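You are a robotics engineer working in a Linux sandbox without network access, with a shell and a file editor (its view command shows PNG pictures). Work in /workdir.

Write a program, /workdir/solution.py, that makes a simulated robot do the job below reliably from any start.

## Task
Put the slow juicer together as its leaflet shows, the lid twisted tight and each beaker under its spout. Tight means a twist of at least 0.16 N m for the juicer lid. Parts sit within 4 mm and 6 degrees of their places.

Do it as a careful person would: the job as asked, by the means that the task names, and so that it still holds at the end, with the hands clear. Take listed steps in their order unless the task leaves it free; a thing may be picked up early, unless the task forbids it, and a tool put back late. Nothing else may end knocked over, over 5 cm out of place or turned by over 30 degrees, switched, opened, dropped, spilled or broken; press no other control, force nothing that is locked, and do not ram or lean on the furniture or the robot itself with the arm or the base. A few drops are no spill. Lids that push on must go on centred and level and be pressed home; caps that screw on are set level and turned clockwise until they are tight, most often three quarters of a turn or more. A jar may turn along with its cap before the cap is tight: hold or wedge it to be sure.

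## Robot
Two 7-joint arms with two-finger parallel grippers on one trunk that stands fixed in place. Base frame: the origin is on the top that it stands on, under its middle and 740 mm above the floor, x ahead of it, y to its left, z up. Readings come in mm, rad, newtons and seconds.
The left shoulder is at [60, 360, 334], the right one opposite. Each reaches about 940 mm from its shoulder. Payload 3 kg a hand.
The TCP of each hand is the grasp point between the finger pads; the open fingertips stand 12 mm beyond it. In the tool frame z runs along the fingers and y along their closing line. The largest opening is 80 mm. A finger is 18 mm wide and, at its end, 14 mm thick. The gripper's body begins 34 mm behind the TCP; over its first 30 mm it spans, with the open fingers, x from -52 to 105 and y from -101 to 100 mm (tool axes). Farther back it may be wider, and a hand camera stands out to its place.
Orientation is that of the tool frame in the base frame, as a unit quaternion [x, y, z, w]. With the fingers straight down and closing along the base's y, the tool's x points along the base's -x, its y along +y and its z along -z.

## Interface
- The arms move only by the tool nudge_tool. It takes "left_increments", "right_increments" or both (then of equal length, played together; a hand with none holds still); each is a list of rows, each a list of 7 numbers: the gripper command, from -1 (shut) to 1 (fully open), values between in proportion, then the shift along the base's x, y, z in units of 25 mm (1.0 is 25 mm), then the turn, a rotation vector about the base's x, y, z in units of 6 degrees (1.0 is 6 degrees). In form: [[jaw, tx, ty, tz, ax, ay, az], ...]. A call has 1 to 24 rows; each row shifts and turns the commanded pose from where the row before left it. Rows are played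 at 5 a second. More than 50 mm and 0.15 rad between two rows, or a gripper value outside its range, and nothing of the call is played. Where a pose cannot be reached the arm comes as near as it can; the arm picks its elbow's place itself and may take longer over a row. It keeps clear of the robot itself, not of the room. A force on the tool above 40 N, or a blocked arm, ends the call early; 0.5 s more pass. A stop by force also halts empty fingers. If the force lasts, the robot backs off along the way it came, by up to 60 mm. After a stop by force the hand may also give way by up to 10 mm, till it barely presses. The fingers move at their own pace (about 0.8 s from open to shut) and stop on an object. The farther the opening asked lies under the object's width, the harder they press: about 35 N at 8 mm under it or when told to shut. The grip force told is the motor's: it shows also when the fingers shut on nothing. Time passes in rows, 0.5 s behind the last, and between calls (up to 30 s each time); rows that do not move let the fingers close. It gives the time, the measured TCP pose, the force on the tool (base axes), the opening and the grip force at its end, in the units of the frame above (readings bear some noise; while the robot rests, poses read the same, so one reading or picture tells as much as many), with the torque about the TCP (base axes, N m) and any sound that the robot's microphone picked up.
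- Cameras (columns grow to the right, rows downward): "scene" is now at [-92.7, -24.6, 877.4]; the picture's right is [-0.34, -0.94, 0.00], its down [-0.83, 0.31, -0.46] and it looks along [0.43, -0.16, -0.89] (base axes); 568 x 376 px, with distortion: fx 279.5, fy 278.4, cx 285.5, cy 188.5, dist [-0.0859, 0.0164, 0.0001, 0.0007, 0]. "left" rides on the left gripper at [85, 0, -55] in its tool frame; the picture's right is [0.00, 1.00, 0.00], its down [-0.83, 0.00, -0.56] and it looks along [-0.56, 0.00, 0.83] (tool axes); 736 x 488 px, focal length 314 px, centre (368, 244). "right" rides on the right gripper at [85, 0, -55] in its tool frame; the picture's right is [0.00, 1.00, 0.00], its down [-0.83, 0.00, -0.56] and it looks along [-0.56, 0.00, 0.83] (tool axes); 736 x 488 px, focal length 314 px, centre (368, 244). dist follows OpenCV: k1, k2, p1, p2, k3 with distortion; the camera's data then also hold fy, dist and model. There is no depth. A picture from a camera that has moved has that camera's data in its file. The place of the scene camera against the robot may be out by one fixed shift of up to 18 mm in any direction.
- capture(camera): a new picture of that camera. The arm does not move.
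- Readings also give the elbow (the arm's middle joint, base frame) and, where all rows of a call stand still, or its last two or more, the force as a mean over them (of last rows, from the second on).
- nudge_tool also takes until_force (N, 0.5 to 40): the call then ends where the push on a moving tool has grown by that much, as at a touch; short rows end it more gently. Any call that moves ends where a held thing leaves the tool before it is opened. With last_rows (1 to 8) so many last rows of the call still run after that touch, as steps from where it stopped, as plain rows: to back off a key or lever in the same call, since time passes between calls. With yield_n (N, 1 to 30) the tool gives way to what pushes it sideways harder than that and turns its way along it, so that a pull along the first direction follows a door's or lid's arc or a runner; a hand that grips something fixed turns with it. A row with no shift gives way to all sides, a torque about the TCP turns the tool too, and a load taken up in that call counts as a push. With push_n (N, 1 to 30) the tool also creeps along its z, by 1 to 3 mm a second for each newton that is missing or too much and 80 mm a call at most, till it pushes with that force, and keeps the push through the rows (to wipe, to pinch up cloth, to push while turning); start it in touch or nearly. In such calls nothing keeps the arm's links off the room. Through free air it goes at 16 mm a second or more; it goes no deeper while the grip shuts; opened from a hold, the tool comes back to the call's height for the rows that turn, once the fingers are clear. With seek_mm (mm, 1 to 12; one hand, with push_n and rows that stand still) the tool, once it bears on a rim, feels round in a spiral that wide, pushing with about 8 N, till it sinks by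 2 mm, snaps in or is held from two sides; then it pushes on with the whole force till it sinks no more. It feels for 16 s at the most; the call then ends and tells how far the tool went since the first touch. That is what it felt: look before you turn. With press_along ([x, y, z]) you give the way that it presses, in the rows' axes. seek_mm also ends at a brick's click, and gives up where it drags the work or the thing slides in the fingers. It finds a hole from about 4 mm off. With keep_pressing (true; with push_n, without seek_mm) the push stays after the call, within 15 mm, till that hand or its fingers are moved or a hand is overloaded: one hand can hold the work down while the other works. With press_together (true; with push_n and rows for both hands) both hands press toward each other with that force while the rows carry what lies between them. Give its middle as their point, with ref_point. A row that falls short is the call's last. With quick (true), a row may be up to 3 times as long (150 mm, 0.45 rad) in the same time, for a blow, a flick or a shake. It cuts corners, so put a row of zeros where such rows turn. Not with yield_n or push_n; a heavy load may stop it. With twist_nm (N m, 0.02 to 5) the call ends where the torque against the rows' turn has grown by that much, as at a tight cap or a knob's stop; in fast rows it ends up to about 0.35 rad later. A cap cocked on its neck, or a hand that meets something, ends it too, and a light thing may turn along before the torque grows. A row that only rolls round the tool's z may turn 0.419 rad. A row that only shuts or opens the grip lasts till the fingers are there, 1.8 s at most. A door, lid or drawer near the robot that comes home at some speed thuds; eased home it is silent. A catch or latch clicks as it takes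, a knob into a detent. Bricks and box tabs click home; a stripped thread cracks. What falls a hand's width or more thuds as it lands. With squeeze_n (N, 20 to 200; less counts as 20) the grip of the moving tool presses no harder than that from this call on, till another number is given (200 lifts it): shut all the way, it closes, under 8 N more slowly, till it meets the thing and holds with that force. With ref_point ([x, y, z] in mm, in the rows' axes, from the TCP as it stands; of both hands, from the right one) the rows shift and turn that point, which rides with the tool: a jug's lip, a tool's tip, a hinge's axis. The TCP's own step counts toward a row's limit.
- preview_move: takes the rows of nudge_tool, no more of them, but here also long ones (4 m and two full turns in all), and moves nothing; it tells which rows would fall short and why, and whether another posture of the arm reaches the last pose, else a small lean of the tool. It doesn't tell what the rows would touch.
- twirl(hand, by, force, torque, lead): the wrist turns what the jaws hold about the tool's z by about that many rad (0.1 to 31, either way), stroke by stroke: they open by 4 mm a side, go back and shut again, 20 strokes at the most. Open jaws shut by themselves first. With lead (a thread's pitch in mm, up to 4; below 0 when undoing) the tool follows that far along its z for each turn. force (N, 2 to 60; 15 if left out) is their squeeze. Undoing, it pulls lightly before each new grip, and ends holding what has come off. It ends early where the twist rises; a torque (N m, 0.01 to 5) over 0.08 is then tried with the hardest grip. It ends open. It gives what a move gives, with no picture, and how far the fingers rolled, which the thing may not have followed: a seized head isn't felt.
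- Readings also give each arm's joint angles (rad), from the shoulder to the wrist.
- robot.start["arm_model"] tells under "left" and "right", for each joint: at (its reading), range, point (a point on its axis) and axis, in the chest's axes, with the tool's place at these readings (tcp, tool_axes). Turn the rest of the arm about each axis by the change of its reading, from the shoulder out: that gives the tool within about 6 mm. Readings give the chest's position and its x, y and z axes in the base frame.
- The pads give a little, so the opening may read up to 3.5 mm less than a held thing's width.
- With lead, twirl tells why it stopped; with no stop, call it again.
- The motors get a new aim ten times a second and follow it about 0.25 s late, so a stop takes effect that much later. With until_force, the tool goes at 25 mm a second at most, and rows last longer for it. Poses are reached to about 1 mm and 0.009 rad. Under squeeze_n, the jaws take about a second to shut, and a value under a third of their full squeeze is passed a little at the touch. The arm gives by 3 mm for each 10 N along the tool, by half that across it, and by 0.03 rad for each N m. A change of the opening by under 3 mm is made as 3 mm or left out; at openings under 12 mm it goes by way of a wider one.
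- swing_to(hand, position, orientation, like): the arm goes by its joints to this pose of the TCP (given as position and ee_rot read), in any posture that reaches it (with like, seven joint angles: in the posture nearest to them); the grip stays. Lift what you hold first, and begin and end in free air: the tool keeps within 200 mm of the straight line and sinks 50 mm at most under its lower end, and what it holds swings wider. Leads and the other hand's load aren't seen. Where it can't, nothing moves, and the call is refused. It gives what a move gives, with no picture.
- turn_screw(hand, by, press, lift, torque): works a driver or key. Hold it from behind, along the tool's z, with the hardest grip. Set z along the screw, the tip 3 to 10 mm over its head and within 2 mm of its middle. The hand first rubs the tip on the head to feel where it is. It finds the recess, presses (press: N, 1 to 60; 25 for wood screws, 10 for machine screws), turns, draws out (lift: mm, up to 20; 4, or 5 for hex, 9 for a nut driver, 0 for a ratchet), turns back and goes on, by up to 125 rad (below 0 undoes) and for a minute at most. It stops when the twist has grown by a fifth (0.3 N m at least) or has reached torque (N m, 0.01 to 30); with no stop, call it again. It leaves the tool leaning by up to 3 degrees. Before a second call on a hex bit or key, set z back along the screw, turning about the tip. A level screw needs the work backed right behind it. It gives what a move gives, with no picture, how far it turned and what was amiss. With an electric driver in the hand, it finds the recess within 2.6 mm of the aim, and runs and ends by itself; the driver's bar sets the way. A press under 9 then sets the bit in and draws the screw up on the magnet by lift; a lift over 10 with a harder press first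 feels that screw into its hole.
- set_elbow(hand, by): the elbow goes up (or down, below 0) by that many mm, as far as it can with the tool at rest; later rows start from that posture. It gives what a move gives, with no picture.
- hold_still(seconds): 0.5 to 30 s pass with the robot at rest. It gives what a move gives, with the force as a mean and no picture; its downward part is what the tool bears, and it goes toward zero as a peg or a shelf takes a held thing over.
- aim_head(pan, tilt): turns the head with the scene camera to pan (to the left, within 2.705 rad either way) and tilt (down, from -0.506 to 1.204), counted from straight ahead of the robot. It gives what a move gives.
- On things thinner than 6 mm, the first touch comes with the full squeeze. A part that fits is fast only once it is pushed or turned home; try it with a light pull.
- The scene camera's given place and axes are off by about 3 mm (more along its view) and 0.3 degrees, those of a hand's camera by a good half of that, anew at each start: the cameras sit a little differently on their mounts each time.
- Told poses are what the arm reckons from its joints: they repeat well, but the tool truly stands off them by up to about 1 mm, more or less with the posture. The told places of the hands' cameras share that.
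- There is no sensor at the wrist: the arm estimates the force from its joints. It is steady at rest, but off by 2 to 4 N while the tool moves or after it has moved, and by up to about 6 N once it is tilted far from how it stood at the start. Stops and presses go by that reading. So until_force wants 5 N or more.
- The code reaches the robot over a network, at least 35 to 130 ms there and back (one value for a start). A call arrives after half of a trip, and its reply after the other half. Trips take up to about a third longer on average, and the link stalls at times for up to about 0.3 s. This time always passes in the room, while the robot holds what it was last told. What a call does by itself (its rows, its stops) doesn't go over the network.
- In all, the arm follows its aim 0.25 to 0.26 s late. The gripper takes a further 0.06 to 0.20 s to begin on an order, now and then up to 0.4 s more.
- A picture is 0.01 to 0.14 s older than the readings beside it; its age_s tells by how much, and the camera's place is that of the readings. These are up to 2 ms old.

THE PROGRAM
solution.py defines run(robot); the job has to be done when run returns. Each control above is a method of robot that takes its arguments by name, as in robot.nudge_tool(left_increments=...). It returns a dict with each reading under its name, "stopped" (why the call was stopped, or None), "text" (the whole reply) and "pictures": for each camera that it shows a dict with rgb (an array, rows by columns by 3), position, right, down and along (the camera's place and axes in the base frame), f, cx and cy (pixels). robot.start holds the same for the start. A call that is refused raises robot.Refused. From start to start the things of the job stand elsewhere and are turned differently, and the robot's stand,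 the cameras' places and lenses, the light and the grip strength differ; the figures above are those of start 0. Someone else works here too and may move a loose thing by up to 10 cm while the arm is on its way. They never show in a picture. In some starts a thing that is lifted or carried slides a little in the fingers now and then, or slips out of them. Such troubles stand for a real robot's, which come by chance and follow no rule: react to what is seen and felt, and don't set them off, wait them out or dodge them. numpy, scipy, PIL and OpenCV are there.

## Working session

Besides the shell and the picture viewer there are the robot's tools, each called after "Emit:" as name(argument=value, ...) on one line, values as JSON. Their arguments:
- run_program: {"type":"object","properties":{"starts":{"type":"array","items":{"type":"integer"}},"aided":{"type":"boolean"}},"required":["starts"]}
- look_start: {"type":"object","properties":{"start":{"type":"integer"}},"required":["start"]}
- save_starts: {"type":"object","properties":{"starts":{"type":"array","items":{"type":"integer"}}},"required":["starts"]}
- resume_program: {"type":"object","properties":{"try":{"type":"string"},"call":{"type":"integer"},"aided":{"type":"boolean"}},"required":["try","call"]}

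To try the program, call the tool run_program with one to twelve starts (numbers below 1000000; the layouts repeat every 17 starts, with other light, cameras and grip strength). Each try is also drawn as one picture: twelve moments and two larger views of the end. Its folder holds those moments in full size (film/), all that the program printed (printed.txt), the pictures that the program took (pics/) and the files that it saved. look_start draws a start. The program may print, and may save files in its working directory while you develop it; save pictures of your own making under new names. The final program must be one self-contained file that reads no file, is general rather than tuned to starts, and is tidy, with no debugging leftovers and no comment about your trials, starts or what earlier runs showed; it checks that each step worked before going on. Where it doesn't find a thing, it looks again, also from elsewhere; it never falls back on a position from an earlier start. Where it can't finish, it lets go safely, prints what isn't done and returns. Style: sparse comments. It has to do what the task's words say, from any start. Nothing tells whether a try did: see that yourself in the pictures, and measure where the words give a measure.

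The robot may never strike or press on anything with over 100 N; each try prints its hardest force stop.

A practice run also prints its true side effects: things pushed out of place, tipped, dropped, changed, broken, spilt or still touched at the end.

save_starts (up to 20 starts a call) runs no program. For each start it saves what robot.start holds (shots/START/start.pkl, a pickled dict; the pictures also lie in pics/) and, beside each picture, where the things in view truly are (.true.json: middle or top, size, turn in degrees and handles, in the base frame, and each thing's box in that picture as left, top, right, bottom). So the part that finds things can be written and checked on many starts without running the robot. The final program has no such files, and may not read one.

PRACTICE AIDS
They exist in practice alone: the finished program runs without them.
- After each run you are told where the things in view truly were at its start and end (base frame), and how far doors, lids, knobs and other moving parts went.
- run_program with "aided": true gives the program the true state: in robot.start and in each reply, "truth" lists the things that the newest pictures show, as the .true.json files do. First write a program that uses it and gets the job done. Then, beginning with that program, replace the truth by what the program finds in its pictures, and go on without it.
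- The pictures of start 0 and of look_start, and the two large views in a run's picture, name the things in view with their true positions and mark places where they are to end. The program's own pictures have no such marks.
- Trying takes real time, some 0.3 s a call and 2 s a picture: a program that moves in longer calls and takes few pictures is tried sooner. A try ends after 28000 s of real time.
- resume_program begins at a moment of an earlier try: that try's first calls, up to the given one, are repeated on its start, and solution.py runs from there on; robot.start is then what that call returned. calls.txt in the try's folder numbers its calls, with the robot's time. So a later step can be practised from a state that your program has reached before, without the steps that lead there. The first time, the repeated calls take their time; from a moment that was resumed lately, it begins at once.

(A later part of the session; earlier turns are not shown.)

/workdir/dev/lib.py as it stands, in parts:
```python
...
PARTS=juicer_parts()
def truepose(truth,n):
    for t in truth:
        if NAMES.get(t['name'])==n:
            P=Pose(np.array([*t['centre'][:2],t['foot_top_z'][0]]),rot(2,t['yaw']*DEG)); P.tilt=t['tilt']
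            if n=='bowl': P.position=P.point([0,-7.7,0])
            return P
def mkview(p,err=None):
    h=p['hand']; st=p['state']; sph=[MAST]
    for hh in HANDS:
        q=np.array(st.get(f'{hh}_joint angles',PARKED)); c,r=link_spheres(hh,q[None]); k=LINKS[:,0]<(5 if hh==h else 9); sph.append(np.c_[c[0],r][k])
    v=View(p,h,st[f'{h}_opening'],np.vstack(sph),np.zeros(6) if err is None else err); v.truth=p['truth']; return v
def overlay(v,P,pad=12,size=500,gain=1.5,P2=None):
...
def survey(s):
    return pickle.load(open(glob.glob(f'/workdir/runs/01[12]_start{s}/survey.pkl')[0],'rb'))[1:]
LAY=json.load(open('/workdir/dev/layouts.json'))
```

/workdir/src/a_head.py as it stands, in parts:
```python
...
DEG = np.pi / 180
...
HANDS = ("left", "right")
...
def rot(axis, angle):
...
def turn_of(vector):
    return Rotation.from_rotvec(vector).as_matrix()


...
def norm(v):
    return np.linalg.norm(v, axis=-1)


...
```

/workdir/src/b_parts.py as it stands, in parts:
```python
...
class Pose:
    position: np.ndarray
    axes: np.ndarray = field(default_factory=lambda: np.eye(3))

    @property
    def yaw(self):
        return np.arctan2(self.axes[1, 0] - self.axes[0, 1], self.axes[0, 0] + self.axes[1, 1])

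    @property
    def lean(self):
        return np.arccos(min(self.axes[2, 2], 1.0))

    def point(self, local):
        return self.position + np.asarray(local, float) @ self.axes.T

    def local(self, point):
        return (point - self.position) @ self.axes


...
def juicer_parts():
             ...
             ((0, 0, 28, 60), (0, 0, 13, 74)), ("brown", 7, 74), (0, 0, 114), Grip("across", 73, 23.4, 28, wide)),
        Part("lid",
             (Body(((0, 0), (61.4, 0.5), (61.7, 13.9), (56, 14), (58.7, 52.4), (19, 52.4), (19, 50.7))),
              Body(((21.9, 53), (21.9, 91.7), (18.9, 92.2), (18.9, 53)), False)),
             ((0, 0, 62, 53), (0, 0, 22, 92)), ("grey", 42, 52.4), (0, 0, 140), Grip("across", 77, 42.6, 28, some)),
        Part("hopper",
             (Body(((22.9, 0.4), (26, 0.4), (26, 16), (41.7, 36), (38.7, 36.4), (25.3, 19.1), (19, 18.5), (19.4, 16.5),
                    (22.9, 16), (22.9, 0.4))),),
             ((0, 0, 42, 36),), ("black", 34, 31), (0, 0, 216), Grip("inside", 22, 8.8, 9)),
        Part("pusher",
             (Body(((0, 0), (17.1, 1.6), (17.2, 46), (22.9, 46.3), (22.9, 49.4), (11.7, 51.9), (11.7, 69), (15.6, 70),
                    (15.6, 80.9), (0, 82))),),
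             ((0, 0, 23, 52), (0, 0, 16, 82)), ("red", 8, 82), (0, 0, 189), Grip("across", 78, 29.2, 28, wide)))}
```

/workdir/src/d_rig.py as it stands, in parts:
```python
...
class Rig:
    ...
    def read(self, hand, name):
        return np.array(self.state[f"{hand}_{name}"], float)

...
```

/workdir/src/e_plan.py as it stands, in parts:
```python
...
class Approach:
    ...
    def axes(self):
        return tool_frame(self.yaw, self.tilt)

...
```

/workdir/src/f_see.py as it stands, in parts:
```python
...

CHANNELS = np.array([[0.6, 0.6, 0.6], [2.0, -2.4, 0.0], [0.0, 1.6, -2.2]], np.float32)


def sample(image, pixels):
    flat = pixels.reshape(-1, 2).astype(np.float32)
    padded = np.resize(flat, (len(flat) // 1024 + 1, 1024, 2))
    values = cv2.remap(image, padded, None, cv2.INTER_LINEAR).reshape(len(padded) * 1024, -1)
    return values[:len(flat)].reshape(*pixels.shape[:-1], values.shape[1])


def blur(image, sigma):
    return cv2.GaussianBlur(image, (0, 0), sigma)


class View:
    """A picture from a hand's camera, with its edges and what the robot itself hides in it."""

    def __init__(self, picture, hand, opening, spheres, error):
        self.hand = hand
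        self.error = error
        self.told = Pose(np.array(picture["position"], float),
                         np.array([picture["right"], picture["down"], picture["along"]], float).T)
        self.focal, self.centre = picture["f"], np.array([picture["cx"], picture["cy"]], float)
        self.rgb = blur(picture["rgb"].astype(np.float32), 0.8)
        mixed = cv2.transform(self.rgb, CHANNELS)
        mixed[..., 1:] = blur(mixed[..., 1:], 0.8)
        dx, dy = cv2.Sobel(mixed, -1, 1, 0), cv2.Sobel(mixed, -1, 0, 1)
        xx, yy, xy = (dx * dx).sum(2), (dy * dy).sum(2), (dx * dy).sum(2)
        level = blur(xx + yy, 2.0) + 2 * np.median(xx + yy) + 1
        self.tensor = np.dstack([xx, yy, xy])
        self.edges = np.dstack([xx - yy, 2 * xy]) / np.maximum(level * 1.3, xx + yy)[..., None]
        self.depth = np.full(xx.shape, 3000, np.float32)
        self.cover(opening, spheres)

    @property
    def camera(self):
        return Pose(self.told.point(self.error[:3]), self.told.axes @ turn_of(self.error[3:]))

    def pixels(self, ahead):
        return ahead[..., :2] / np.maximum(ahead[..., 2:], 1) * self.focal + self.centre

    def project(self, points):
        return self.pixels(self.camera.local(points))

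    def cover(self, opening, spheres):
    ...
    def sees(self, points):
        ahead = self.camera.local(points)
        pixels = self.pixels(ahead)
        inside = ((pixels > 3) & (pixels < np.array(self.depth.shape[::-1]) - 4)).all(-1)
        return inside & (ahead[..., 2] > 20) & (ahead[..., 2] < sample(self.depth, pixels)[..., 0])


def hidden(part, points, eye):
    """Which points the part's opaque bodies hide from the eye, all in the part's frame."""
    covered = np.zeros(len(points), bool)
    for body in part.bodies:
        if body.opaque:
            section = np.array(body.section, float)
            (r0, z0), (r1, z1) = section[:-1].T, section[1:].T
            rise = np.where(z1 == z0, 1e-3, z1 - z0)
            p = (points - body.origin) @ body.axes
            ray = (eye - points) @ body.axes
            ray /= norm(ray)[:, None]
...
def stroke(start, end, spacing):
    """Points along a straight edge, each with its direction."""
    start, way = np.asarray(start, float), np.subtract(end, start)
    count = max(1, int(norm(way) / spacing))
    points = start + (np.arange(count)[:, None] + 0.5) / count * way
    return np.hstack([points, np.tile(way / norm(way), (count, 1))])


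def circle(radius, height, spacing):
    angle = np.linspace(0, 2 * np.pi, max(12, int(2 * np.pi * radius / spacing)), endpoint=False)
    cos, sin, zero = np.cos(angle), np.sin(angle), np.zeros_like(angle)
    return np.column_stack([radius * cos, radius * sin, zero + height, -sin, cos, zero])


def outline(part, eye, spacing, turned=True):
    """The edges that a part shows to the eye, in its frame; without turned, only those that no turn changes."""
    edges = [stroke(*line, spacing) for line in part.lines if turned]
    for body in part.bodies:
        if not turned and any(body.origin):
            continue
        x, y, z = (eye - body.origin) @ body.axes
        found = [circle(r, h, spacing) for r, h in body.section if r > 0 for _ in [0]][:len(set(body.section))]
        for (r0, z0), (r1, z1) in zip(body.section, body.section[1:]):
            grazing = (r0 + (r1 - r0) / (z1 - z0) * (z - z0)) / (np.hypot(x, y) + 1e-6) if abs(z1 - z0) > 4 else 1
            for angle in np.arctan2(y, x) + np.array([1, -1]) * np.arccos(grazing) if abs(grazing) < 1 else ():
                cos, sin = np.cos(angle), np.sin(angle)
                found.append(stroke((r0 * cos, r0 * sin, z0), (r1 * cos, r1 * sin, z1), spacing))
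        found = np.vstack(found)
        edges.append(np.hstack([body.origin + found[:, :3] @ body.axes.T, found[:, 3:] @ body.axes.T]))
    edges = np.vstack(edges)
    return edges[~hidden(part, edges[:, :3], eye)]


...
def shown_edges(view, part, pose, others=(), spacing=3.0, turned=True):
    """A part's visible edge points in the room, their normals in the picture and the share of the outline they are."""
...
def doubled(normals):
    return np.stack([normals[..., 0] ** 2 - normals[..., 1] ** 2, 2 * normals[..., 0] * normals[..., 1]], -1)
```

```bash
cd /workdir && cat dev/mont.py dev/truth.py && python - <<'E'
exec(open('dev/lib.py').read())
ps=survey(3)
ims=[p['rgb'] for p in ps]
ims=[cv2.resize(i,(552,366)) for i in ims]
rows=[np.hstack(ims[i:i+3] if len(ims[i:i+3])==3 else ims[i:i+3]+[np.zeros_like(ims[0])]*(3-len(ims[i:i+3]))) for i in range(0,10,3)]
cv2.imwrite('/tmp/s.png',np.vstack(rows)[...,::-1])
print(list(LAY.items())[3] if isinstance(LAY,dict) else LAY[3])
print([ (t['name']) for t in ps[0]['truth']])
E
```

```text
import pickle,numpy as np,sys
from PIL import Image
def load(f):
    if f.endswith('.pkl'): return pickle.load(open(f,'rb'))['rgb']
    return np.array(Image.open(f).convert('RGB'))
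def mont(fs,out,cols=3,crop=None,scale=1,flip=True,gain=1):
    ims=[]
    for f in fs:
        im=load(f) if isinstance(f,str) else f
        if crop: im=im[crop[1]:crop[3],crop[0]:crop[2]]
        if flip: im=im[::-1,::-1]
        if gain!=1: im=(255*(im/255.)**(1/gain)).astype(np.uint8)
        if scale!=1: im=np.array(Image.fromarray(np.ascontiguousarray(im)).resize((int(im.shape[1]*scale),int(im.shape[0]*scale)),Image.LANCZOS))
        ims.append(im)
    H=max(i.shape[0] for i in ims); W=max(i.shape[1] for i in ims)
    ims=[np.pad(i,((0,H-i.shape[0]),(0,W-i.shape[1]),(0,0))) for i in ims]
    while len(ims)%cols: ims.append(np.zeros_like(ims[0]))
    Image.fromarray(np.vstack([np.hstack(ims[i:i+cols]) for i in range(0,len(ims),cols)])).save(out)
import pickle,glob,json,numpy as np
NAMES={'juice beaker':'juice','pulp beaker':'pulp','foam strainer':'strainer','juicing bowl':'bowl','shaft seal':'seal','wiper cage':'cage','sieve cone':'sieve','auger':'auger','juicer lid':'lid','hopper':'hopper','pusher':'pusher','juicer base':'base','juicer leaflet':'leaflet'}
if __name__=='__main__':
    L={}
    for s in range(17):
        f=glob.glob(f'runs/01[12]_start{s}/survey.pkl')[0]
        T={}
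        for p in pickle.load(open(f,'rb')):
            for t in p['truth']: T[NAMES[t['name']]]=[*t['centre'][:2],t['yaw']]
        b=T['bowl']; a=np.radians(b[2]); b[0]+=7.7*np.sin(a); b[1]-=7.7*np.cos(a)
        L[s]=T
        print(s,len(T),[(n,int(v[0]),int(v[1]),int(np.hypot(v[0]-60,abs(v[1])-360))) for n,v in T.items() if np.hypot(v[0]-60,abs(v[1])-360)<260 and np.hypot(v[0]-60,abs(v[1])+360)>770])
    json.dump(L,open('dev/layouts.json','w'))
('3', {'base': [220.0, -98.0, 175.0], 'juice': [133.0, 184.0, -74.0], 'strainer': [221.0, 432.0, 141.0], 'pulp': [352.0, 330.0, 91.0], 'seal': [182.0, 73.0, 82.0], 'cage': [287.0, 230.0, -90.0], 'pusher': [384.0, -299.0, -43.0], 'sieve': [491.0, -486.0, 59.0], 'auger': [195.0, -393.0, -59.0], 'bowl': [429.3105525823898, 166.59701313692932, -87.0], 'hopper': [314.0, -484.0, 147.0], 'lid': [566.0, -187.0, -130.0], 'leaflet': [629.0, 173.0, -91.0]})
['juicer base', 'juice beaker', 'foam strainer', 'pulp beaker', 'shaft seal', 'wiper cage', 'pusher', 'sieve cone', 'auger', 'juicing bowl', 'hopper', 'juicer lid']
```

View /tmp/s.png

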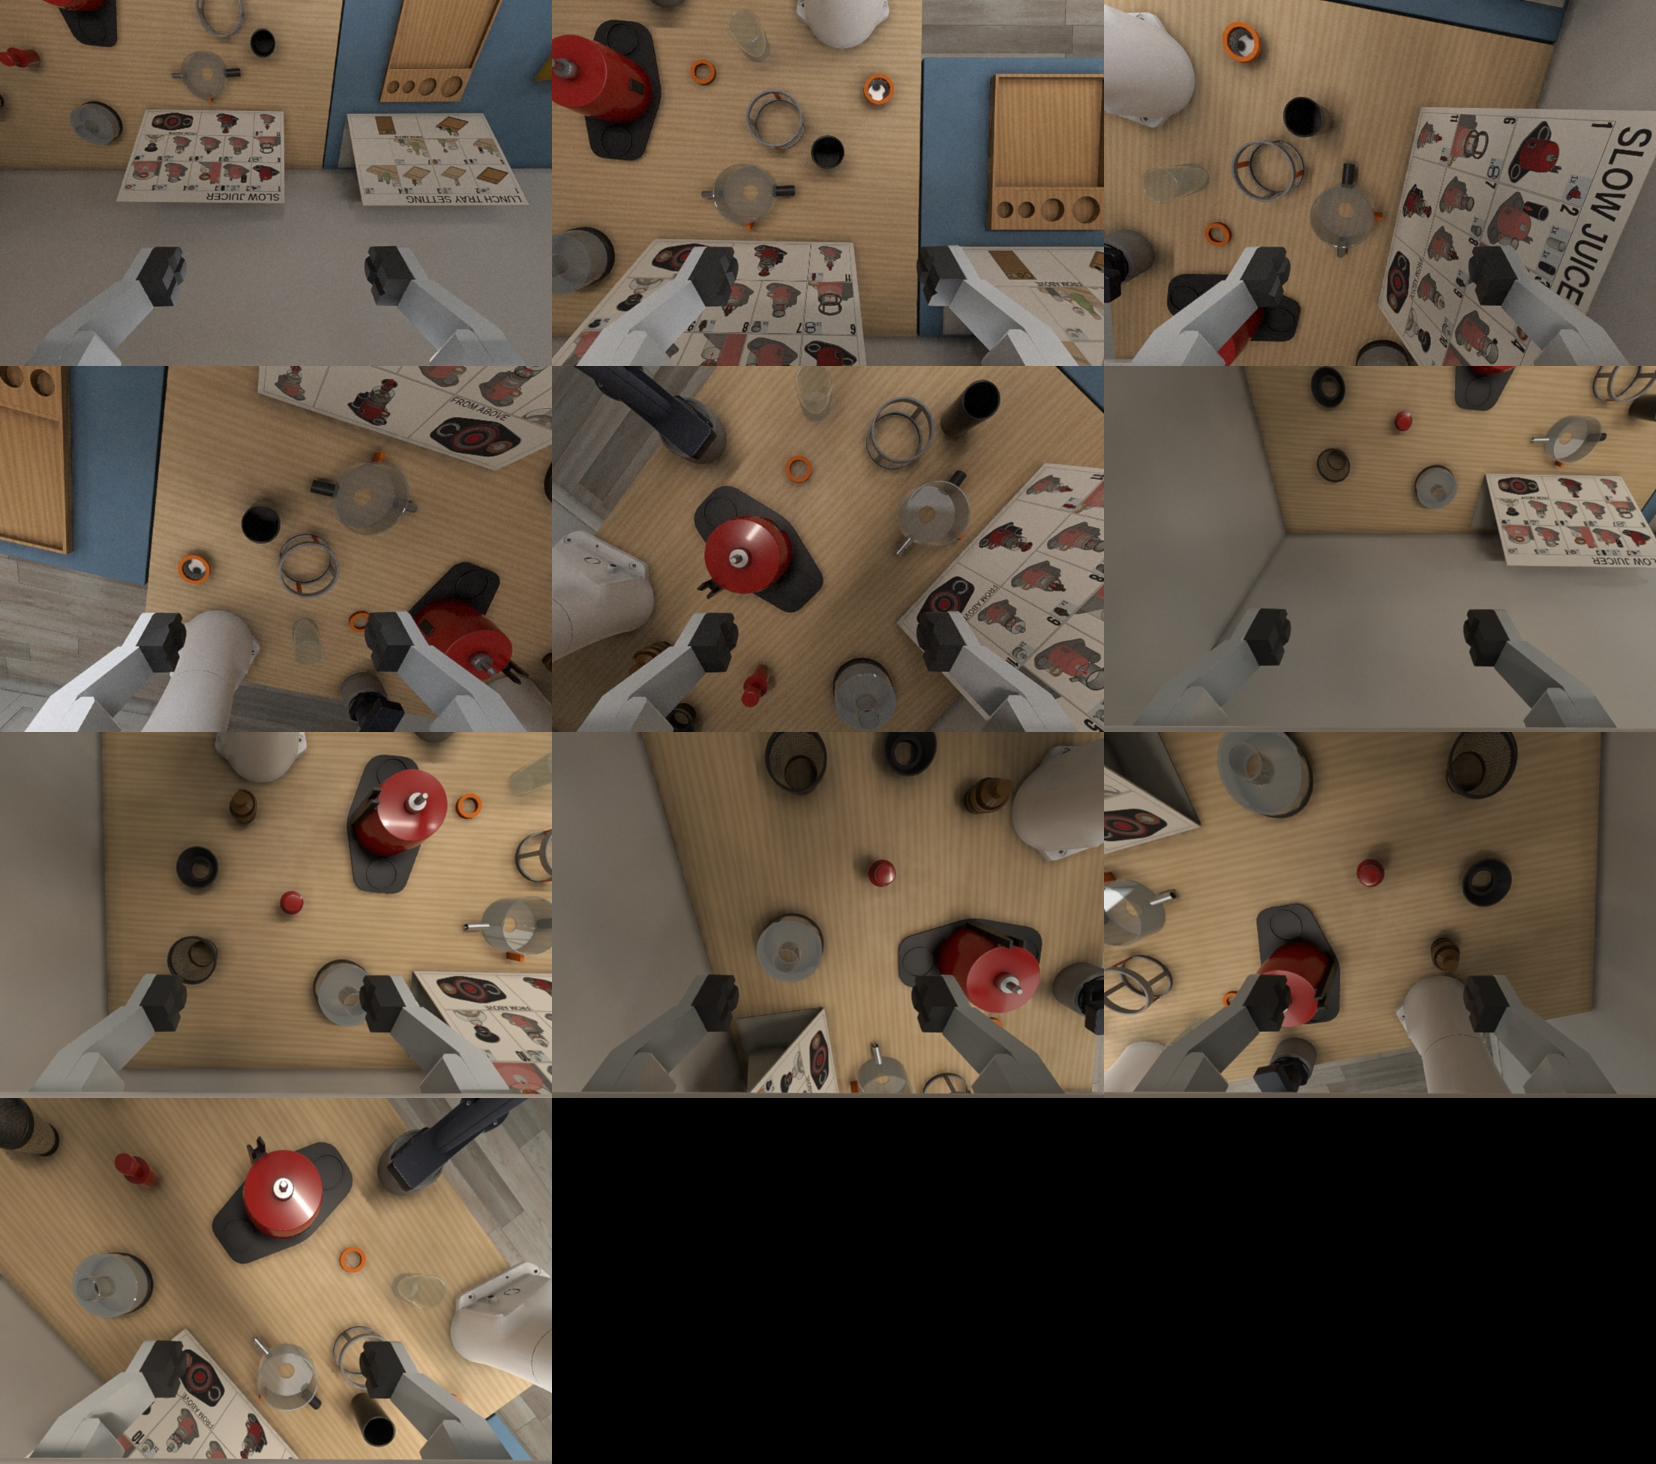

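```bash
cd /workdir && cat > dev/v5.py <<'E'
exec(open('dev/lib.py').read())
xs=np.arange(-150,850,4.); ys=np.arange(-950,1150,4.)
G=np.stack(np.meshgrid(xs[::-1],ys[::-1],indexing='ij'),-1); G=np.dstack([G,np.zeros(G.shape[:2])])
out=[]
for s in range(17):
    acc=[];
    for p in survey(s):
        v=mkview(p); c=sample(v.rgb,v.project(G)); c[~v.sees(G)]=np.nan; acc.append(c)
        for t in p['truth']:
            if 'leaflet' in t['name']: L=t
    im=np.nan_to_num(np.nanmedian(acc,0)).astype(np.uint8)
    cv2.putText(im,str(s),(5,20),0,.7,(255,255,0),2); out.append(im)
    print(s,L['centre'],L['yaw'],L.get('size'),L['foot_top_z'])
print(L)
out.append(out[0]*0)
cv2.imwrite('/tmp/s.png',np.vstack([np.hstack(out[i:i+3]) for i in range(0,18,3)])[...,::-1])
E
python dev/v5.py 2>&1 | grep -v -i warn
```

```text
  im=np.nan_to_num(np.nanmedian(acc,0)).astype(np.uint8)
0 [636.0, 85.0, 133.0] -90.0 [420.0, 193.0, 265.0] [0.0, 265.0]
1 [625.0, 322.0, 133.0] -88.0 [420.0, 193.0, 265.0] [0.0, 265.0]
2 [636.0, 285.0, 133.0] -90.0 [420.0, 193.0, 265.0] [0.0, 265.0]
3 [629.0, 173.0, 133.0] -91.0 [420.0, 193.0, 265.0] [0.0, 265.0]
4 [636.0, 185.0, 133.0] -90.0 [420.0, 193.0, 265.0] [0.0, 265.0]
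5 [624.0, 312.0, 133.0] -90.0 [420.0, 193.0, 265.0] [0.0, 265.0]
6 [636.0, 85.0, 133.0] -90.0 [420.0, 193.0, 265.0] [0.0, 265.0]
7 [636.0, 85.0, 133.0] -90.0 [420.0, 193.0, 265.0] [0.0, 265.0]
8 [636.0, 185.0, 133.0] -90.0 [420.0, 193.0, 265.0] [0.0, 265.0]
9 [636.0, 285.0, 133.0] -90.0 [420.0, 193.0, 265.0] [0.0, 265.0]
10 [621.0, 91.0, 133.0] -90.0 [420.0, 193.0, 265.0] [0.0, 265.0]
11 [630.0, 10.0, 133.0] -89.0 [420.0, 193.0, 265.0] [0.0, 265.0]
12 [626.0, 76.0, 133.0] -88.0 [420.0, 193.0, 265.0] [0.0, 265.0]
13 [627.0, 99.0, 133.0] -89.0 [420.0, 193.0, 265.0] [0.0, 265.0]
14 [628.0, 278.0, 133.0] -89.0 [420.0, 193.0, 265.0] [0.0, 265.0]
15 [636.0, 85.0, 133.0] -90.0 [420.0, 193.0, 265.0] [0.0, 265.0]
16 [636.0, 185.0, 133.0] -90.0 [420.0, 193.0, 265.0] [0.0, 265.0]
{'name': 'juicer leaflet', 'centre': [636.0, 185.0, 133.0], 'size': [420.0, 193.0, 265.0], 'yaw': -90.0, 'tilt': 0, 'foot_top_z': [0.0, 265.0]}
```

View /tmp/s.png

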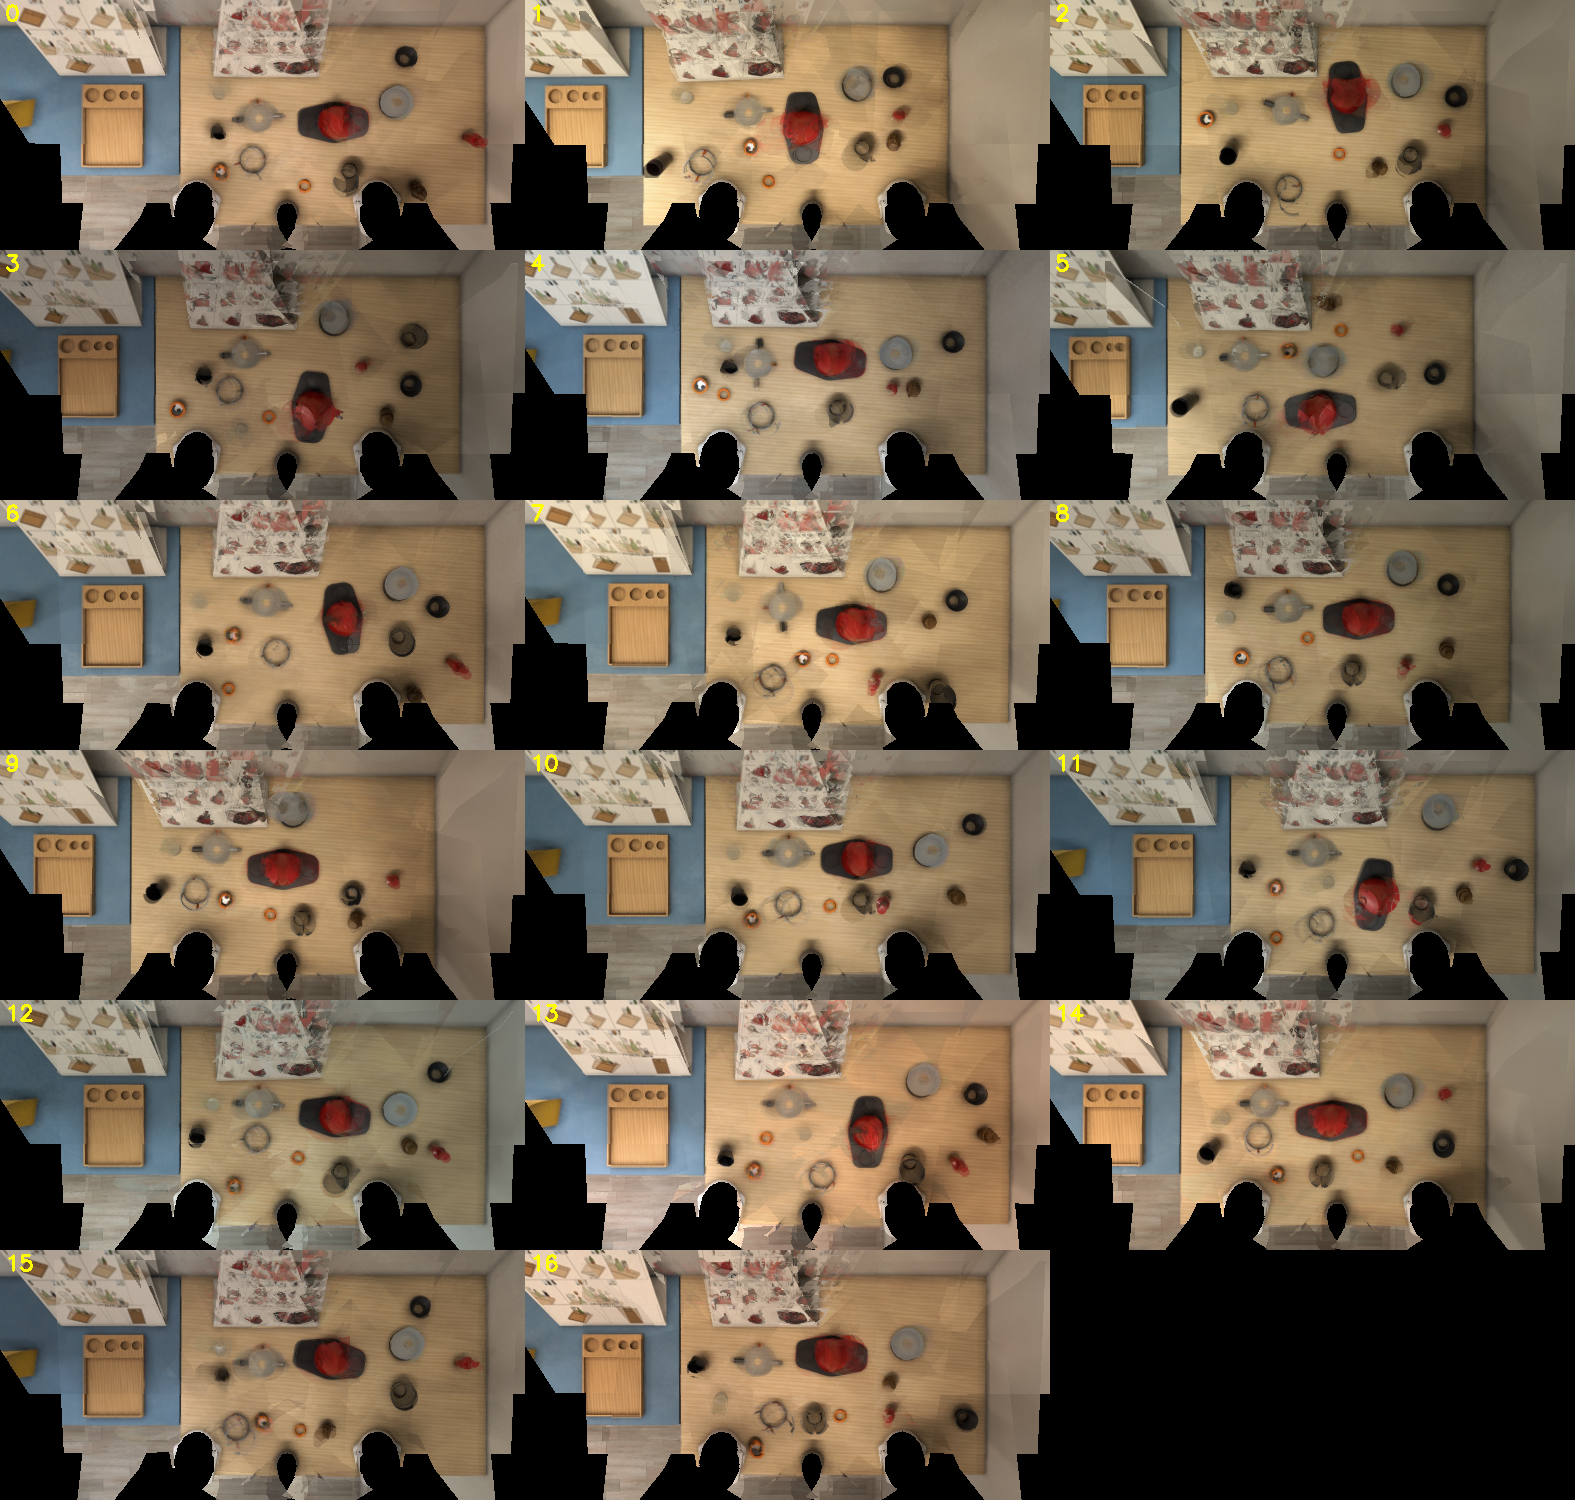

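```bash
cd /workdir && python - <<'E'
s=open('src/f_see.py').read()
a=s.index('CHANNELS'); b=s.index('    @property\n    def camera')
s=s[:a]+'''CHANNELS = np.array([[0.6, 0.6, 0.6], [2.0, -2.4, 0.0], [0.0, 1.6, -2.2]], np.float32)
# Bounds of log(red / green), log(green / blue) and log brightness, taken against the table's wood.
COLOURS = {
    "wood": ((-0.1, -0.075, -1.0), (0.12, 0.2, 9)),
    "red": ((0.45, -9, -9), (9, 0.2, 9)),
    "orange": ((0.25, 0.2, -9), (9, 9, 9)),
    "brown": ((0.04, -0.02, -1.6), (0.3, 0.6, -0.1)),
    "glass": ((-0.25, -0.25, -0.7), (0.0, 0.0, 9)),
    "grey": ((-0.4, -0.5, -1.1), (0.0, -0.05, 9)),
    "black": ((-9, -9, -9), (0.25, 9, -0.7))}


def sample(image, pixels):
    flat = pixels.reshape(-1, 2).astype(np.float32)
    padded = np.zeros((len(flat) // 1024 + 1, 1024, 2), np.float32)
    padded.reshape(-1, 2)[:len(flat)] = flat
    values = cv2.remap(image, padded, None, cv2.INTER_LINEAR).reshape(len(padded) * 1024, -1)
    return values[:len(flat)].reshape(*pixels.shape[:-1], values.shape[1])


def blur(image, sigma):
    return cv2.GaussianBlur(image, (0, 0), sigma)


def edge_fields(rgb, noise=None):
    """The structure tensor, the edges as doubled-angle vectors of length up to 1, and the noise level."""
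    mixed = cv2.transform(rgb, CHANNELS)
    mixed[..., 1:] = blur(mixed[..., 1:], 0.8)
    dx, dy = cv2.Sobel(mixed, -1, 1, 0), cv2.Sobel(mixed, -1, 0, 1)
    xx, yy, xy = (np.einsum("ijk,ijk->ij", a, b) for a, b in ((dx, dx), (dy, dy), (dx, dy)))
    noise = noise or 2 * np.median(xx + yy) + 1
    level = np.maximum(1.3 * (blur(xx + yy, 2.0) + noise), xx + yy)
    return np.dstack([xx, yy, xy]), np.dstack([xx - yy, 2 * xy]) / level[..., None], noise


@dataclass
class Lens:
    """What has been learnt of a hand's camera: how it sits off its told place, and how the wood looks to it."""
    error: np.ndarray = field(default_factory=lambda: np.zeros(6))
    wood: np.ndarray = field(default_factory=lambda: np.zeros(3))


class View:
    """A picture from a hand's camera, with its edges and what the robot itself hides in it."""

    def __init__(self, picture, lens, opening, spheres):
        self.lens = lens
        self.told = Pose(np.array(picture["position"], float),
                         np.array([picture["right"], picture["down"], picture["along"]], float).T)
        self.focal, self.centre = picture["f"], np.array([picture["cx"], picture["cy"]], float)
        self.rgb = blur(picture["rgb"].astype(np.float32), 0.8)
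        self.bright = np.percentile(self.rgb[::4, ::4].max(2), 75)
        self.tensor, self.edges, self.noise = edge_fields(self.rgb)
        self.depth = np.full(self.rgb.shape[:2], 3000, np.float32)
        self.cover(opening, spheres)

'''+s[b:]
s=s.replace("self.error[:3]","self.lens.error[:3]").replace("self.error[3:]","self.lens.error[3:]")
s=s.replace('''[..., 0])


def hidden''','''[..., 0])

    def tone(self, points):
        red, green, blue = np.moveaxis(np.log(sample(self.rgb, self.project(points)) + 8), -1, 0)
        return np.stack([red - green, green - blue, np.maximum(red, blue) - np.log(self.bright + 8)], -1)

    def shows(self, colour, points):
        low, high = COLOURS[colour] + self.lens.wood
        tone = self.tone(points)
        return ((tone > low) & (tone < high)).all(-1)


def hidden''')
s=s.replace("found = [circle(r, h, spacing) for r, h in body.section if r > 0 for _ in [0]][:len(set(body.section))]","found = [circle(r, h, spacing) for r, h in set(body.section) if r > 0]")
s+='''

def agreement(views, part, pose, shifts=np.zeros((1, 3)), others=(), turned=True):
    """How well the pictures' edges follow the part's outline at each shift, and how many views' worth show it."""
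    total, weight = np.zeros(len(shifts)), 0.0
    for view in views:
        if view.sees(pose.point(circle(part.radius, part.height / 2, 20)[:, :3])).any():
            points, normals, share = shown_edges(view, part, pose, others, part.radius / 8, turned)
            if share > 0.15:
                field_ = sample(view.edges, view.project(points + shifts[:, None]))
                total += share * (field_ * doubled(normals)).sum(-1).mean(-1)
                weight += share
    return total / (weight + 0.1), weight


def colouring(views, colour, points):
    """The share of the points (along the last axis) that show the colour."""
    seen = [view.sees(points) for view in views]
    hits = sum((view.shows(colour, points) & mask).sum(-1) for view, mask in zip(views, seen))
    return hits / (sum(mask.sum(-1) for mask in seen) + 1)


def flat_grid(low, high, step, height=0.0):
    x, y = np.meshgrid(*(np.arange(a, b + step / 2, step) for a, b in zip(low, high)))
    return np.dstack([x, y, np.full(x.shape, float(height))])


def likely_spots(views, part, low, high, count, step=2.5):
    """Places on the table where a ring of the part's size and colour shows."""
    colour, radius, height = part.patch
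    grid = flat_grid(np.subtract(low, 70), np.add(high, 70), step, height)
    around = flat_grid((-70, -70), (70, 70), step)[..., :2]

    def ring(*radii):
        weights = np.max([np.clip(1 - np.abs(norm(around) - r) / step, 0, 1) for r in radii], 0)
        return weights / weights.sum()

    def gather(image, kernel):
        return cv2.filter2D(image.astype(np.float32), -1, kernel)

    rim = ring(*(r for body in part.bodies for r, h in body.section if r and abs(h - height) < 4))
    across = rim[..., None] * doubled(around / (norm(around)[..., None] + 1e-9))
    seen, edges, tint = 0, 0, 0
    for view in views:
        mask = view.sees(grid)
        seen += mask
        edges += edge_fields(sample(view.rgb, view.project(grid)), view.noise)[1] * mask[..., None]
        tint += view.shows(colour, grid) & mask
    score = (sum(gather(edges[..., i], across[..., i]) for i in (0, 1)) / (gather(seen, rim) + 0.3)
             * (0.2 + gather(tint, ring(radius)) / (gather(seen, ring(radius)) + 0.3)))
    peaks = (score == ndimage.maximum_filter(score, 9)) & ((grid[..., :2] > low) & (grid[..., :2] < high)).all(-1)
    return grid[peaks][np.argsort(-score[peaks])[:count]] * (1, 1, 0)


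def best_shift(views, part, pose, reach, others=(), turned=True):
    """Slides a pose level to where the outline fits best."""
    shifts = flat_grid((-reach, -reach), (reach, reach), 1.5).reshape(-1, 3)
    score, _ = agreement(views, part, pose, shifts, others, turned)
    return Pose(pose.position + shifts[score.argmax()], pose.axes), score.max()


def best_turn(views, part, pose, others=()):
    """Turns a pose about its axis to where the marks and straight edges fit best."""
    turns = pose.axes @ rot(2, np.arange(0, part.period, 3 * DEG))
    score = np.zeros(len(turns))
    for colour, start, end in part.marks:
        points = pose.position + stroke(start, end, 2.0)[:, :3] @ turns.transpose(0, 2, 1)
        score += colouring(views, colour, points) / len(part.marks)
    score += [2 * agreement(views, part, Pose(pose.position, axes), others=others)[0][0] for axes in turns]
    return Pose(pose.position, turns[score.argmax()])


def edge_offsets(view, points, normals, reach):
    """For each point, the distance in pixels along its normal to the best edge, and a weight."""
    steps = np.arange(-reach - 0.5, reach + 0.51, 0.5)
    pixels = view.project(points)[:, None] + steps[:, None] * normals[:, None]
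    nx, ny = normals.T
    alike = np.einsum("nsk,nk->ns", sample(view.edges, pixels), doubled(normals))
    slope = np.sqrt(np.einsum("nsk,kn->ns", sample(view.tensor, pixels), [nx * nx, ny * ny, 2 * nx * ny]).clip(0))
    peak = (slope[:, 1:-1] >= slope[:, 2:]) & (slope[:, 1:-1] > slope[:, :-2])
    merit = peak * alike[:, 1:-1] * np.exp(-0.5 * (steps[1:-1] / reach) ** 2)
    row, best = np.arange(len(points)), merit.argmax(1) + 1
    before, top, after = (slope[row, best + i] for i in (-1, 0, 1))
    found = merit.max(1) > 0.3
    offset = found * (steps[best] + 0.25 * (before - after) / np.minimum(before - 2 * top + after, -1e-6))
    return offset, found * alike[row, best] / (1 + (3 * offset / reach) ** 2)


LEVEL = (30, 30, 0.01, 1e-4, 1e-4, 0.3)
LENS_DOUBT = (1.5, 1.5, 1.5, 0.003, 0.003, 0.003)


def fit(views, parts, poses, doubt=LEVEL, others=(), lenses=(), reaches=(5, 4, 3, 2, 2, 1.5, 1.5)):
    """Refines poses, and the given lenses, against the edges. doubt: how far a pose may be off (shift, turn)."""
    spread = np.concatenate([np.multiply(doubt, (1, 1, 1, 1, 1, 1 if part.period else 1e-4)) for part in parts]
                            + [LENS_DOUBT for _ in lenses])
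    change = np.concatenate([np.zeros(6 * len(parts))] + [lens.error for lens in lenses])
    moved = list(poses)
    for reach in reaches:
        square, pull = np.diag(spread ** -2.0), -change / spread ** 2
        for view in views:
            camera = view.camera
            lens_columns = [6 * (len(parts) + k) + i for k, lens in enumerate(lenses) if lens is view.lens for i in range(6)]
            for k, (part, pose) in enumerate(zip(parts, moved)):
                points, normals, share = shown_edges(view, part, pose, [p for p in others if p is not part])
                if share < 0.1:
                    continue
                offset, weight = edge_offsets(view, points, normals, reach)
                ahead = camera.local(points)
                inward = -(normals * ahead[:, :2]).sum(1) / ahead[:, 2]
                slope = view.focal / ahead[:, 2:] * np.column_stack([normals, inward])
                in_room = slope @ camera.axes.T
                columns = list(range(6 * k, 6 * k + 6)) + lens_columns
                rows = np.hstack([in_room, np.cross(points - pose.position, in_room), -slope, np.cross(slope, ahead)])
                rows = rows[:, :len(columns)]
                square[np.ix_(columns, columns)] += rows.T @ (rows * weight[:, None]) / 8
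                pull[columns] += rows.T @ (weight * offset) / 8
        change += np.linalg.solve(square, pull)
        blocks = change.reshape(-1, 6)
        moved = [Pose(pose.position + c[:3], turn_of(c[3:]) @ pose.axes) for pose, c in zip(poses, blocks)]
        for lens, error in zip(lenses, blocks[len(parts):]):
            lens.error = error.copy()
    return moved
'''
open('src/f_see.py','w').write(s)
s=open('src/b_parts.py').read()
s=s.replace('("black", 34, 31)','("black", 39, 35)')
open('src/b_parts.py','w').write(s)
s=open('dev/lib.py').read()
s=s.replace("def mkview(p,err=None):","def mkview(p,lens=None):").replace("v=View(p,h,st[f'{h}_opening'],np.vstack(sph),np.zeros(6) if err is None else err); v.truth=p['truth']; return v","v=View(p,lens or Lens(wood=np.array([.2,.3,0])),st[f'{h}_opening'],np.vstack(sph)); v.truth=p['truth']; v.hand=h; return v")
s+='''
def surveyviews(s):
    lenses={h:Lens() for h in HANDS}
    vs=[mkview(p,lenses[p['hand']]) for p in survey(s)]
    G=flat_grid((100,-520),(500,400),8)
    for h in HANDS:
        lenses[h].wood=np.median(np.vstack([v.tone(G)[v.sees(G)] for v in vs if v.hand==h]),0)*(1,1,0)
    T={}
    for v in vs:
        for n in PARTS:
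            P=truepose(v.truth,n)
            if P is not None: T[n]=P
    return vs,lenses,T
'''
open('dev/lib.py','w').write(s)
E
cat > dev/v6.py <<'E'
exec(open('dev/lib.py').read())
for s in map(int,sys.argv[1:]):
    vs,lenses,T=surveyviews(s); t0=time.time(); txt=''
    for n,part in PARTS.items():
        sp=likely_spots(vs,part,(-40,-800),(735,670),6)
        d=norm(sp[:,:2]-T[n].position[:2])
        sc=[]
        for q in sp:
            P,a=best_shift(vs,part,Pose(q),4.5,turned=False)
            c=colouring(vs,part.patch[0],P.point(circle(part.patch[1],part.patch[2],3)[:,:3]))
            sc.append((a,c))
        sc=np.array(sc); k=d.argmin(); comb=sc[:,0]*(0.3+sc[:,1]); f=np.where(d>15,comb,0).argmax()
        txt+=f' {n}[{k if d[k]<6 else "X"}] {sc[k,0]:.2f}/{sc[k,1]:.2f} v {sc[f,0]:.2f}/{sc[f,1]:.2f}'
    print(s,round(time.time()-t0),txt,flush=True)
E
(python dev/v6.py 0 1 2 3 4 5 6 7 8 > /tmp/a.txt 2>&1 & python dev/v6.py 9 10 11 12 13 14 15 16 > /tmp/b.txt 2>&1; wait); cat /tmp/a.txt /tmp/b.txt
```

```text
0 8  base[0] 0.74/0.86 v 0.10/0.64 juice[1] 0.34/1.00 v 0.32/0.94 pulp[0] 0.61/1.00 v 0.20/0.99 strainer[0] 0.71/1.00 v 0.40/0.35 bowl[0] 0.54/1.00 v 0.31/0.97 seal[0] 0.78/1.00 v 0.40/0.48 cage[0] 0.56/1.00 v 0.28/0.93 sieve[0] 0.60/0.95 v 0.21/0.79 auger[0] 0.35/0.97 v 0.18/0.80 lid[0] 0.65/1.00 v 0.18/0.82 hopper[0] 0.63/1.00 v 0.23/0.75 pusher[0] 0.66/0.97 v 0.19/0.86
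1 7  base[0] 0.68/0.95 v 0.11/0.54 juice[0] 0.44/0.99 v 0.13/0.95 pulp[0] 0.59/0.45 v 0.20/0.99 strainer[0] 0.64/0.90 v 0.36/0.34 bowl[0] 0.50/1.00 v 0.28/0.93 seal[0] 0.73/0.97 v 0.43/0.50 cage[0] 0.55/1.00 v 0.28/0.91 sieve[0] 0.50/0.57 v 0.23/0.91 auger[0] 0.44/0.79 v 0.16/0.85 lid[0] 0.52/1.00 v 0.19/0.79 hopper[0] 0.53/1.00 v 0.24/0.59 pusher[0] 0.57/0.99 v 0.13/0.69
2 7  base[0] 0.74/1.00 v 0.11/0.53 juice[0] 0.38/0.99 v 0.31/0.92 pulp[0] 0.57/0.99 v 0.23/0.96 strainer[0] 0.76/0.99 v 0.40/0.31 bowl[0] 0.55/1.00 v 0.29/1.00 seal[0] 0.88/0.99 v 0.48/0.51 cage[0] 0.60/1.00 v 0.28/0.97 sieve[0] 0.64/0.83 v 0.25/0.88 auger[0] 0.49/0.85 v 0.19/0.44 lid[0] 0.63/1.00 v 0.19/0.93 hopper[0] 0.63/1.00 v 0.25/0.79 pusher[0] 0.64/0.99 v 0.13/0.93
3 7  base[0] 0.58/0.80 v 0.10/0.55 juice[3] 0.30/0.99 v 0.29/0.92 pulp[0] 0.58/1.00 v 0.28/0.99 strainer[0] 0.75/0.99 v 0.37/0.33 bowl[0] 0.40/1.00 v 0.30/0.94 seal[0] 0.76/0.95 v 0.50/0.42 cage[0] 0.49/0.91 v 0.27/0.94 sieve[0] 0.52/0.84 v 0.35/0.41 auger[0] 0.43/0.98 v 0.22/0.98 lid[0] 0.51/1.00 v 0.17/0.95 hopper[0] 0.67/1.00 v 0.18/0.91 pusher[0] 0.63/0.85 v 0.13/0.85
4 7  base[0] 0.74/0.98 v 0.13/0.65 juice[1] 0.39/1.00 v 0.35/0.92 pulp[0] 0.65/1.00 v 0.22/0.97 strainer[0] 0.78/1.00 v 0.51/0.38 bowl[0] 0.51/0.98 v 0.29/1.00 seal[0] 0.89/0.99 v 0.52/0.46 cage[0] 0.57/1.00 v 0.35/0.54 sieve[0] 0.62/0.54 v 0.22/0.80 auger[0] 0.49/0.98 v 0.15/0.96 lid[0] 0.62/1.00 v 0.17/0.87 hopper[0] 0.56/1.00 v 0.26/0.27 pusher[0] 0.64/0.72 v 0.09/0.99
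5 7  base[0] 0.61/0.82 v 0.10/0.54 juice[X] 0.35/0.99 v 0.35/0.78 pulp[X] 0.44/0.99 v 0.29/0.78 strainer[0] 0.59/0.87 v 0.35/0.32 bowl[0] 0.34/1.00 v 0.30/0.99 seal[0] 0.71/0.93 v 0.45/0.59 cage[0] 0.49/0.94 v 0.21/0.86 sieve[0] 0.52/0.45 v 0.19/0.79 auger[0] 0.36/0.94 v 0.39/0.00 lid[0] 0.48/1.00 v 0.22/0.94 hopper[0] 0.65/1.00 v 0.22/0.48 pusher[0] 0.56/0.99 v 0.15/0.55
6 7  base[0] 0.55/0.80 v 0.12/0.59 juice[1] 0.32/1.00 v 0.33/0.94 pulp[0] 0.58/0.99 v 0.20/0.99 strainer[0] 0.57/0.74 v 0.41/0.40 bowl[0] 0.47/1.00 v 0.28/0.96 seal[0] 0.65/0.78 v 0.44/0.56 cage[0] 0.48/0.74 v 0.26/0.98 sieve[0] 0.51/0.91 v 0.21/0.75 auger[X] 0.08/0.84 v 0.18/0.93 lid[0] 0.48/1.00 v 0.16/0.84 hopper[0] 0.50/0.95 v 0.24/0.88 pusher[0] 0.52/0.97 v 0.21/0.97
7 7  base[0] 0.69/0.88 v 0.15/0.53 juice[0] 0.35/1.00 v 0.29/0.92 pulp[0] 0.59/0.99 v 0.21/0.94 strainer[0] 0.68/0.88 v 0.35/0.27 bowl[X] 0.45/1.00 v 0.33/1.00 seal[0] 0.72/0.82 v 0.48/0.49 cage[0] 0.49/0.90 v 0.26/0.94 sieve[X] 0.41/0.86 v 0.21/0.77 auger[0] 0.38/0.98 v 0.18/0.93 lid[0] 0.55/1.00 v 0.13/0.96 hopper[0] 0.50/0.93 v 0.25/0.37 pusher[0] 0.41/0.98 v 0.14/0.71
8 6  base[0] 0.68/0.97 v 0.13/0.72 juice[0] 0.44/0.99 v 0.20/0.86 pulp[0] 0.65/0.99 v 0.23/0.86 strainer[0] 0.83/0.99 v 0.34/0.28 bowl[0] 0.41/1.00 v 0.31/0.97 seal[0] 0.74/0.85 v 0.53/0.51 cage[0] 0.51/0.91 v 0.26/0.98 sieve[X] 0.41/0.54 v 0.20/0.85 auger[0] 0.43/0.98 v 0.15/0.98 lid[0] 0.55/1.00 v 0.18/0.93 hopper[0] 0.53/0.94 v 0.18/0.57 pusher[0] 0.47/0.91 v 0.17/0.75
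9 8  base[0] 0.70/0.97 v 0.12/0.67 juice[2] 0.37/0.99 v 0.32/0.92 pulp[0] 0.57/0.99 v 0.28/0.72 strainer[0] 0.67/0.90 v 0.38/0.28 bowl[0] 0.51/1.00 v 0.32/1.00 seal[0] 0.86/0.99 v 0.48/0.59 cage[0] 0.56/1.00 v 0.25/0.89 sieve[0] 0.59/0.53 v 0.20/0.74 auger[0] 0.35/0.87 v 0.18/0.82 lid[0] 0.50/1.00 v 0.20/0.91 hopper[0] 0.59/0.81 v 0.20/0.60 pusher[0] 0.56/0.99 v 0.16/0.90
10 7  base[0] 0.66/0.90 v 0.11/0.60 juice[0] 0.36/1.00 v 0.32/0.94 pulp[0] 0.61/0.99 v 0.22/0.91 strainer[0] 0.62/0.98 v 0.39/0.34 bowl[0] 0.55/1.00 v 0.28/0.88 seal[0] 0.75/0.92 v 0.43/0.52 cage[0] 0.52/0.95 v 0.28/0.97 sieve[0] 0.50/0.50 v 0.19/0.82 auger[0] 0.42/0.97 v 0.16/0.93 lid[0] 0.58/1.00 v 0.18/0.79 hopper[0] 0.59/0.99 v 0.23/0.62 pusher[0] 0.51/0.72 v 0.24/0.71
11 7  base[0] 0.57/0.85 v 0.11/0.51 juice[0] 0.39/1.00 v 0.15/0.94 pulp[0] 0.59/1.00 v 0.23/0.98 strainer[0] 0.67/1.00 v 0.43/0.44 bowl[0] 0.50/1.00 v 0.29/0.95 seal[0] 0.70/0.99 v 0.44/0.51 cage[0] 0.52/0.85 v 0.29/0.98 sieve[0] 0.52/0.86 v 0.25/0.82 auger[0] 0.46/0.97 v 0.21/0.85 lid[0] 0.54/1.00 v 0.17/0.83 hopper[0] 0.50/1.00 v 0.20/0.81 pusher[0] 0.53/0.98 v 0.13/0.99
12 7  base[0] 0.59/0.84 v 0.12/0.66 juice[0] 0.35/1.00 v 0.32/0.94 pulp[0] 0.55/0.99 v 0.22/0.97 strainer[0] 0.69/0.98 v 0.41/0.31 bowl[0] 0.44/1.00 v 0.29/0.99 seal[0] 0.79/0.93 v 0.42/0.53 cage[0] 0.51/0.93 v 0.27/0.96 sieve[0] 0.45/0.76 v 0.26/0.78 auger[0] 0.36/0.98 v 0.17/0.98 lid[0] 0.48/1.00 v 0.16/0.90 hopper[0] 0.65/0.97 v 0.24/0.57 pusher[0] 0.44/0.97 v 0.15/0.74
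13 7  base[0] 0.62/0.69 v 0.29/0.00 juice[1] 0.37/1.00 v 0.23/0.88 pulp[0] 0.55/0.99 v 0.21/0.99 strainer[0] 0.63/0.84 v 0.40/0.24 bowl[0] 0.48/1.00 v 0.30/0.89 seal[0] 0.67/0.78 v 0.41/0.53 cage[0] 0.51/0.94 v 0.29/0.97 sieve[0] 0.52/0.97 v 0.26/0.80 auger[0] 0.42/0.98 v 0.20/0.98 lid[0] 0.55/1.00 v 0.18/0.85 hopper[0] 0.54/1.00 v 0.20/0.99 pusher[0] 0.51/0.97 v 0.20/0.73
14 7  base[0] 0.71/0.97 v 0.13/0.57 juice[0] 0.42/0.99 v 0.33/0.94 pulp[0] 0.63/0.99 v 0.38/0.87 strainer[0] 0.78/1.00 v 0.43/0.33 bowl[0] 0.53/1.00 v 0.31/0.96 seal[0] 0.79/1.00 v 0.45/0.54 cage[0] 0.61/1.00 v 0.29/0.96 sieve[0] 0.58/0.57 v 0.23/0.76 auger[0] 0.40/0.86 v 0.50/0.00 lid[0] 0.55/1.00 v 0.23/0.91 hopper[0] 0.70/0.97 v 0.23/0.57 pusher[0] 0.65/0.99 v 0.15/0.94
15 7  base[0] 0.65/0.91 v 0.16/0.62 juice[0] 0.35/1.00 v 0.25/0.93 pulp[0] 0.51/1.00 v 0.22/0.97 strainer[0] 0.60/1.00 v 0.41/0.39 bowl[0] 0.48/1.00 v 0.26/0.90 seal[0] 0.66/1.00 v 0.40/0.49 cage[0] 0.50/1.00 v 0.27/1.00 sieve[0] 0.62/1.00 v 0.27/0.85 auger[0] 0.40/0.99 v 0.15/0.98 lid[0] 0.57/1.00 v 0.18/0.92 hopper[0] 0.51/0.99 v 0.25/0.86 pusher[0] 0.60/0.98 v 0.21/0.98
16 7  base[0] 0.71/0.98 v 0.14/0.68 juice[0] 0.36/0.99 v 0.29/0.94 pulp[0] 0.52/0.99 v 0.17/0.99 strainer[0] 0.62/0.99 v 0.39/0.33 bowl[0] 0.47/1.00 v 0.29/1.00 seal[0] 0.76/0.97 v 0.40/0.62 cage[0] 0.51/0.97 v 0.25/0.91 sieve[0] 0.55/0.48 v 0.20/0.75 auger[0] 0.44/0.39 v 0.17/0.53 lid[0] 0.57/1.00 v 0.18/0.94 hopper[0] 0.46/0.99 v 0.21/0.54 pusher[0] 0.49/0.91 v 0.18/0.88
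```

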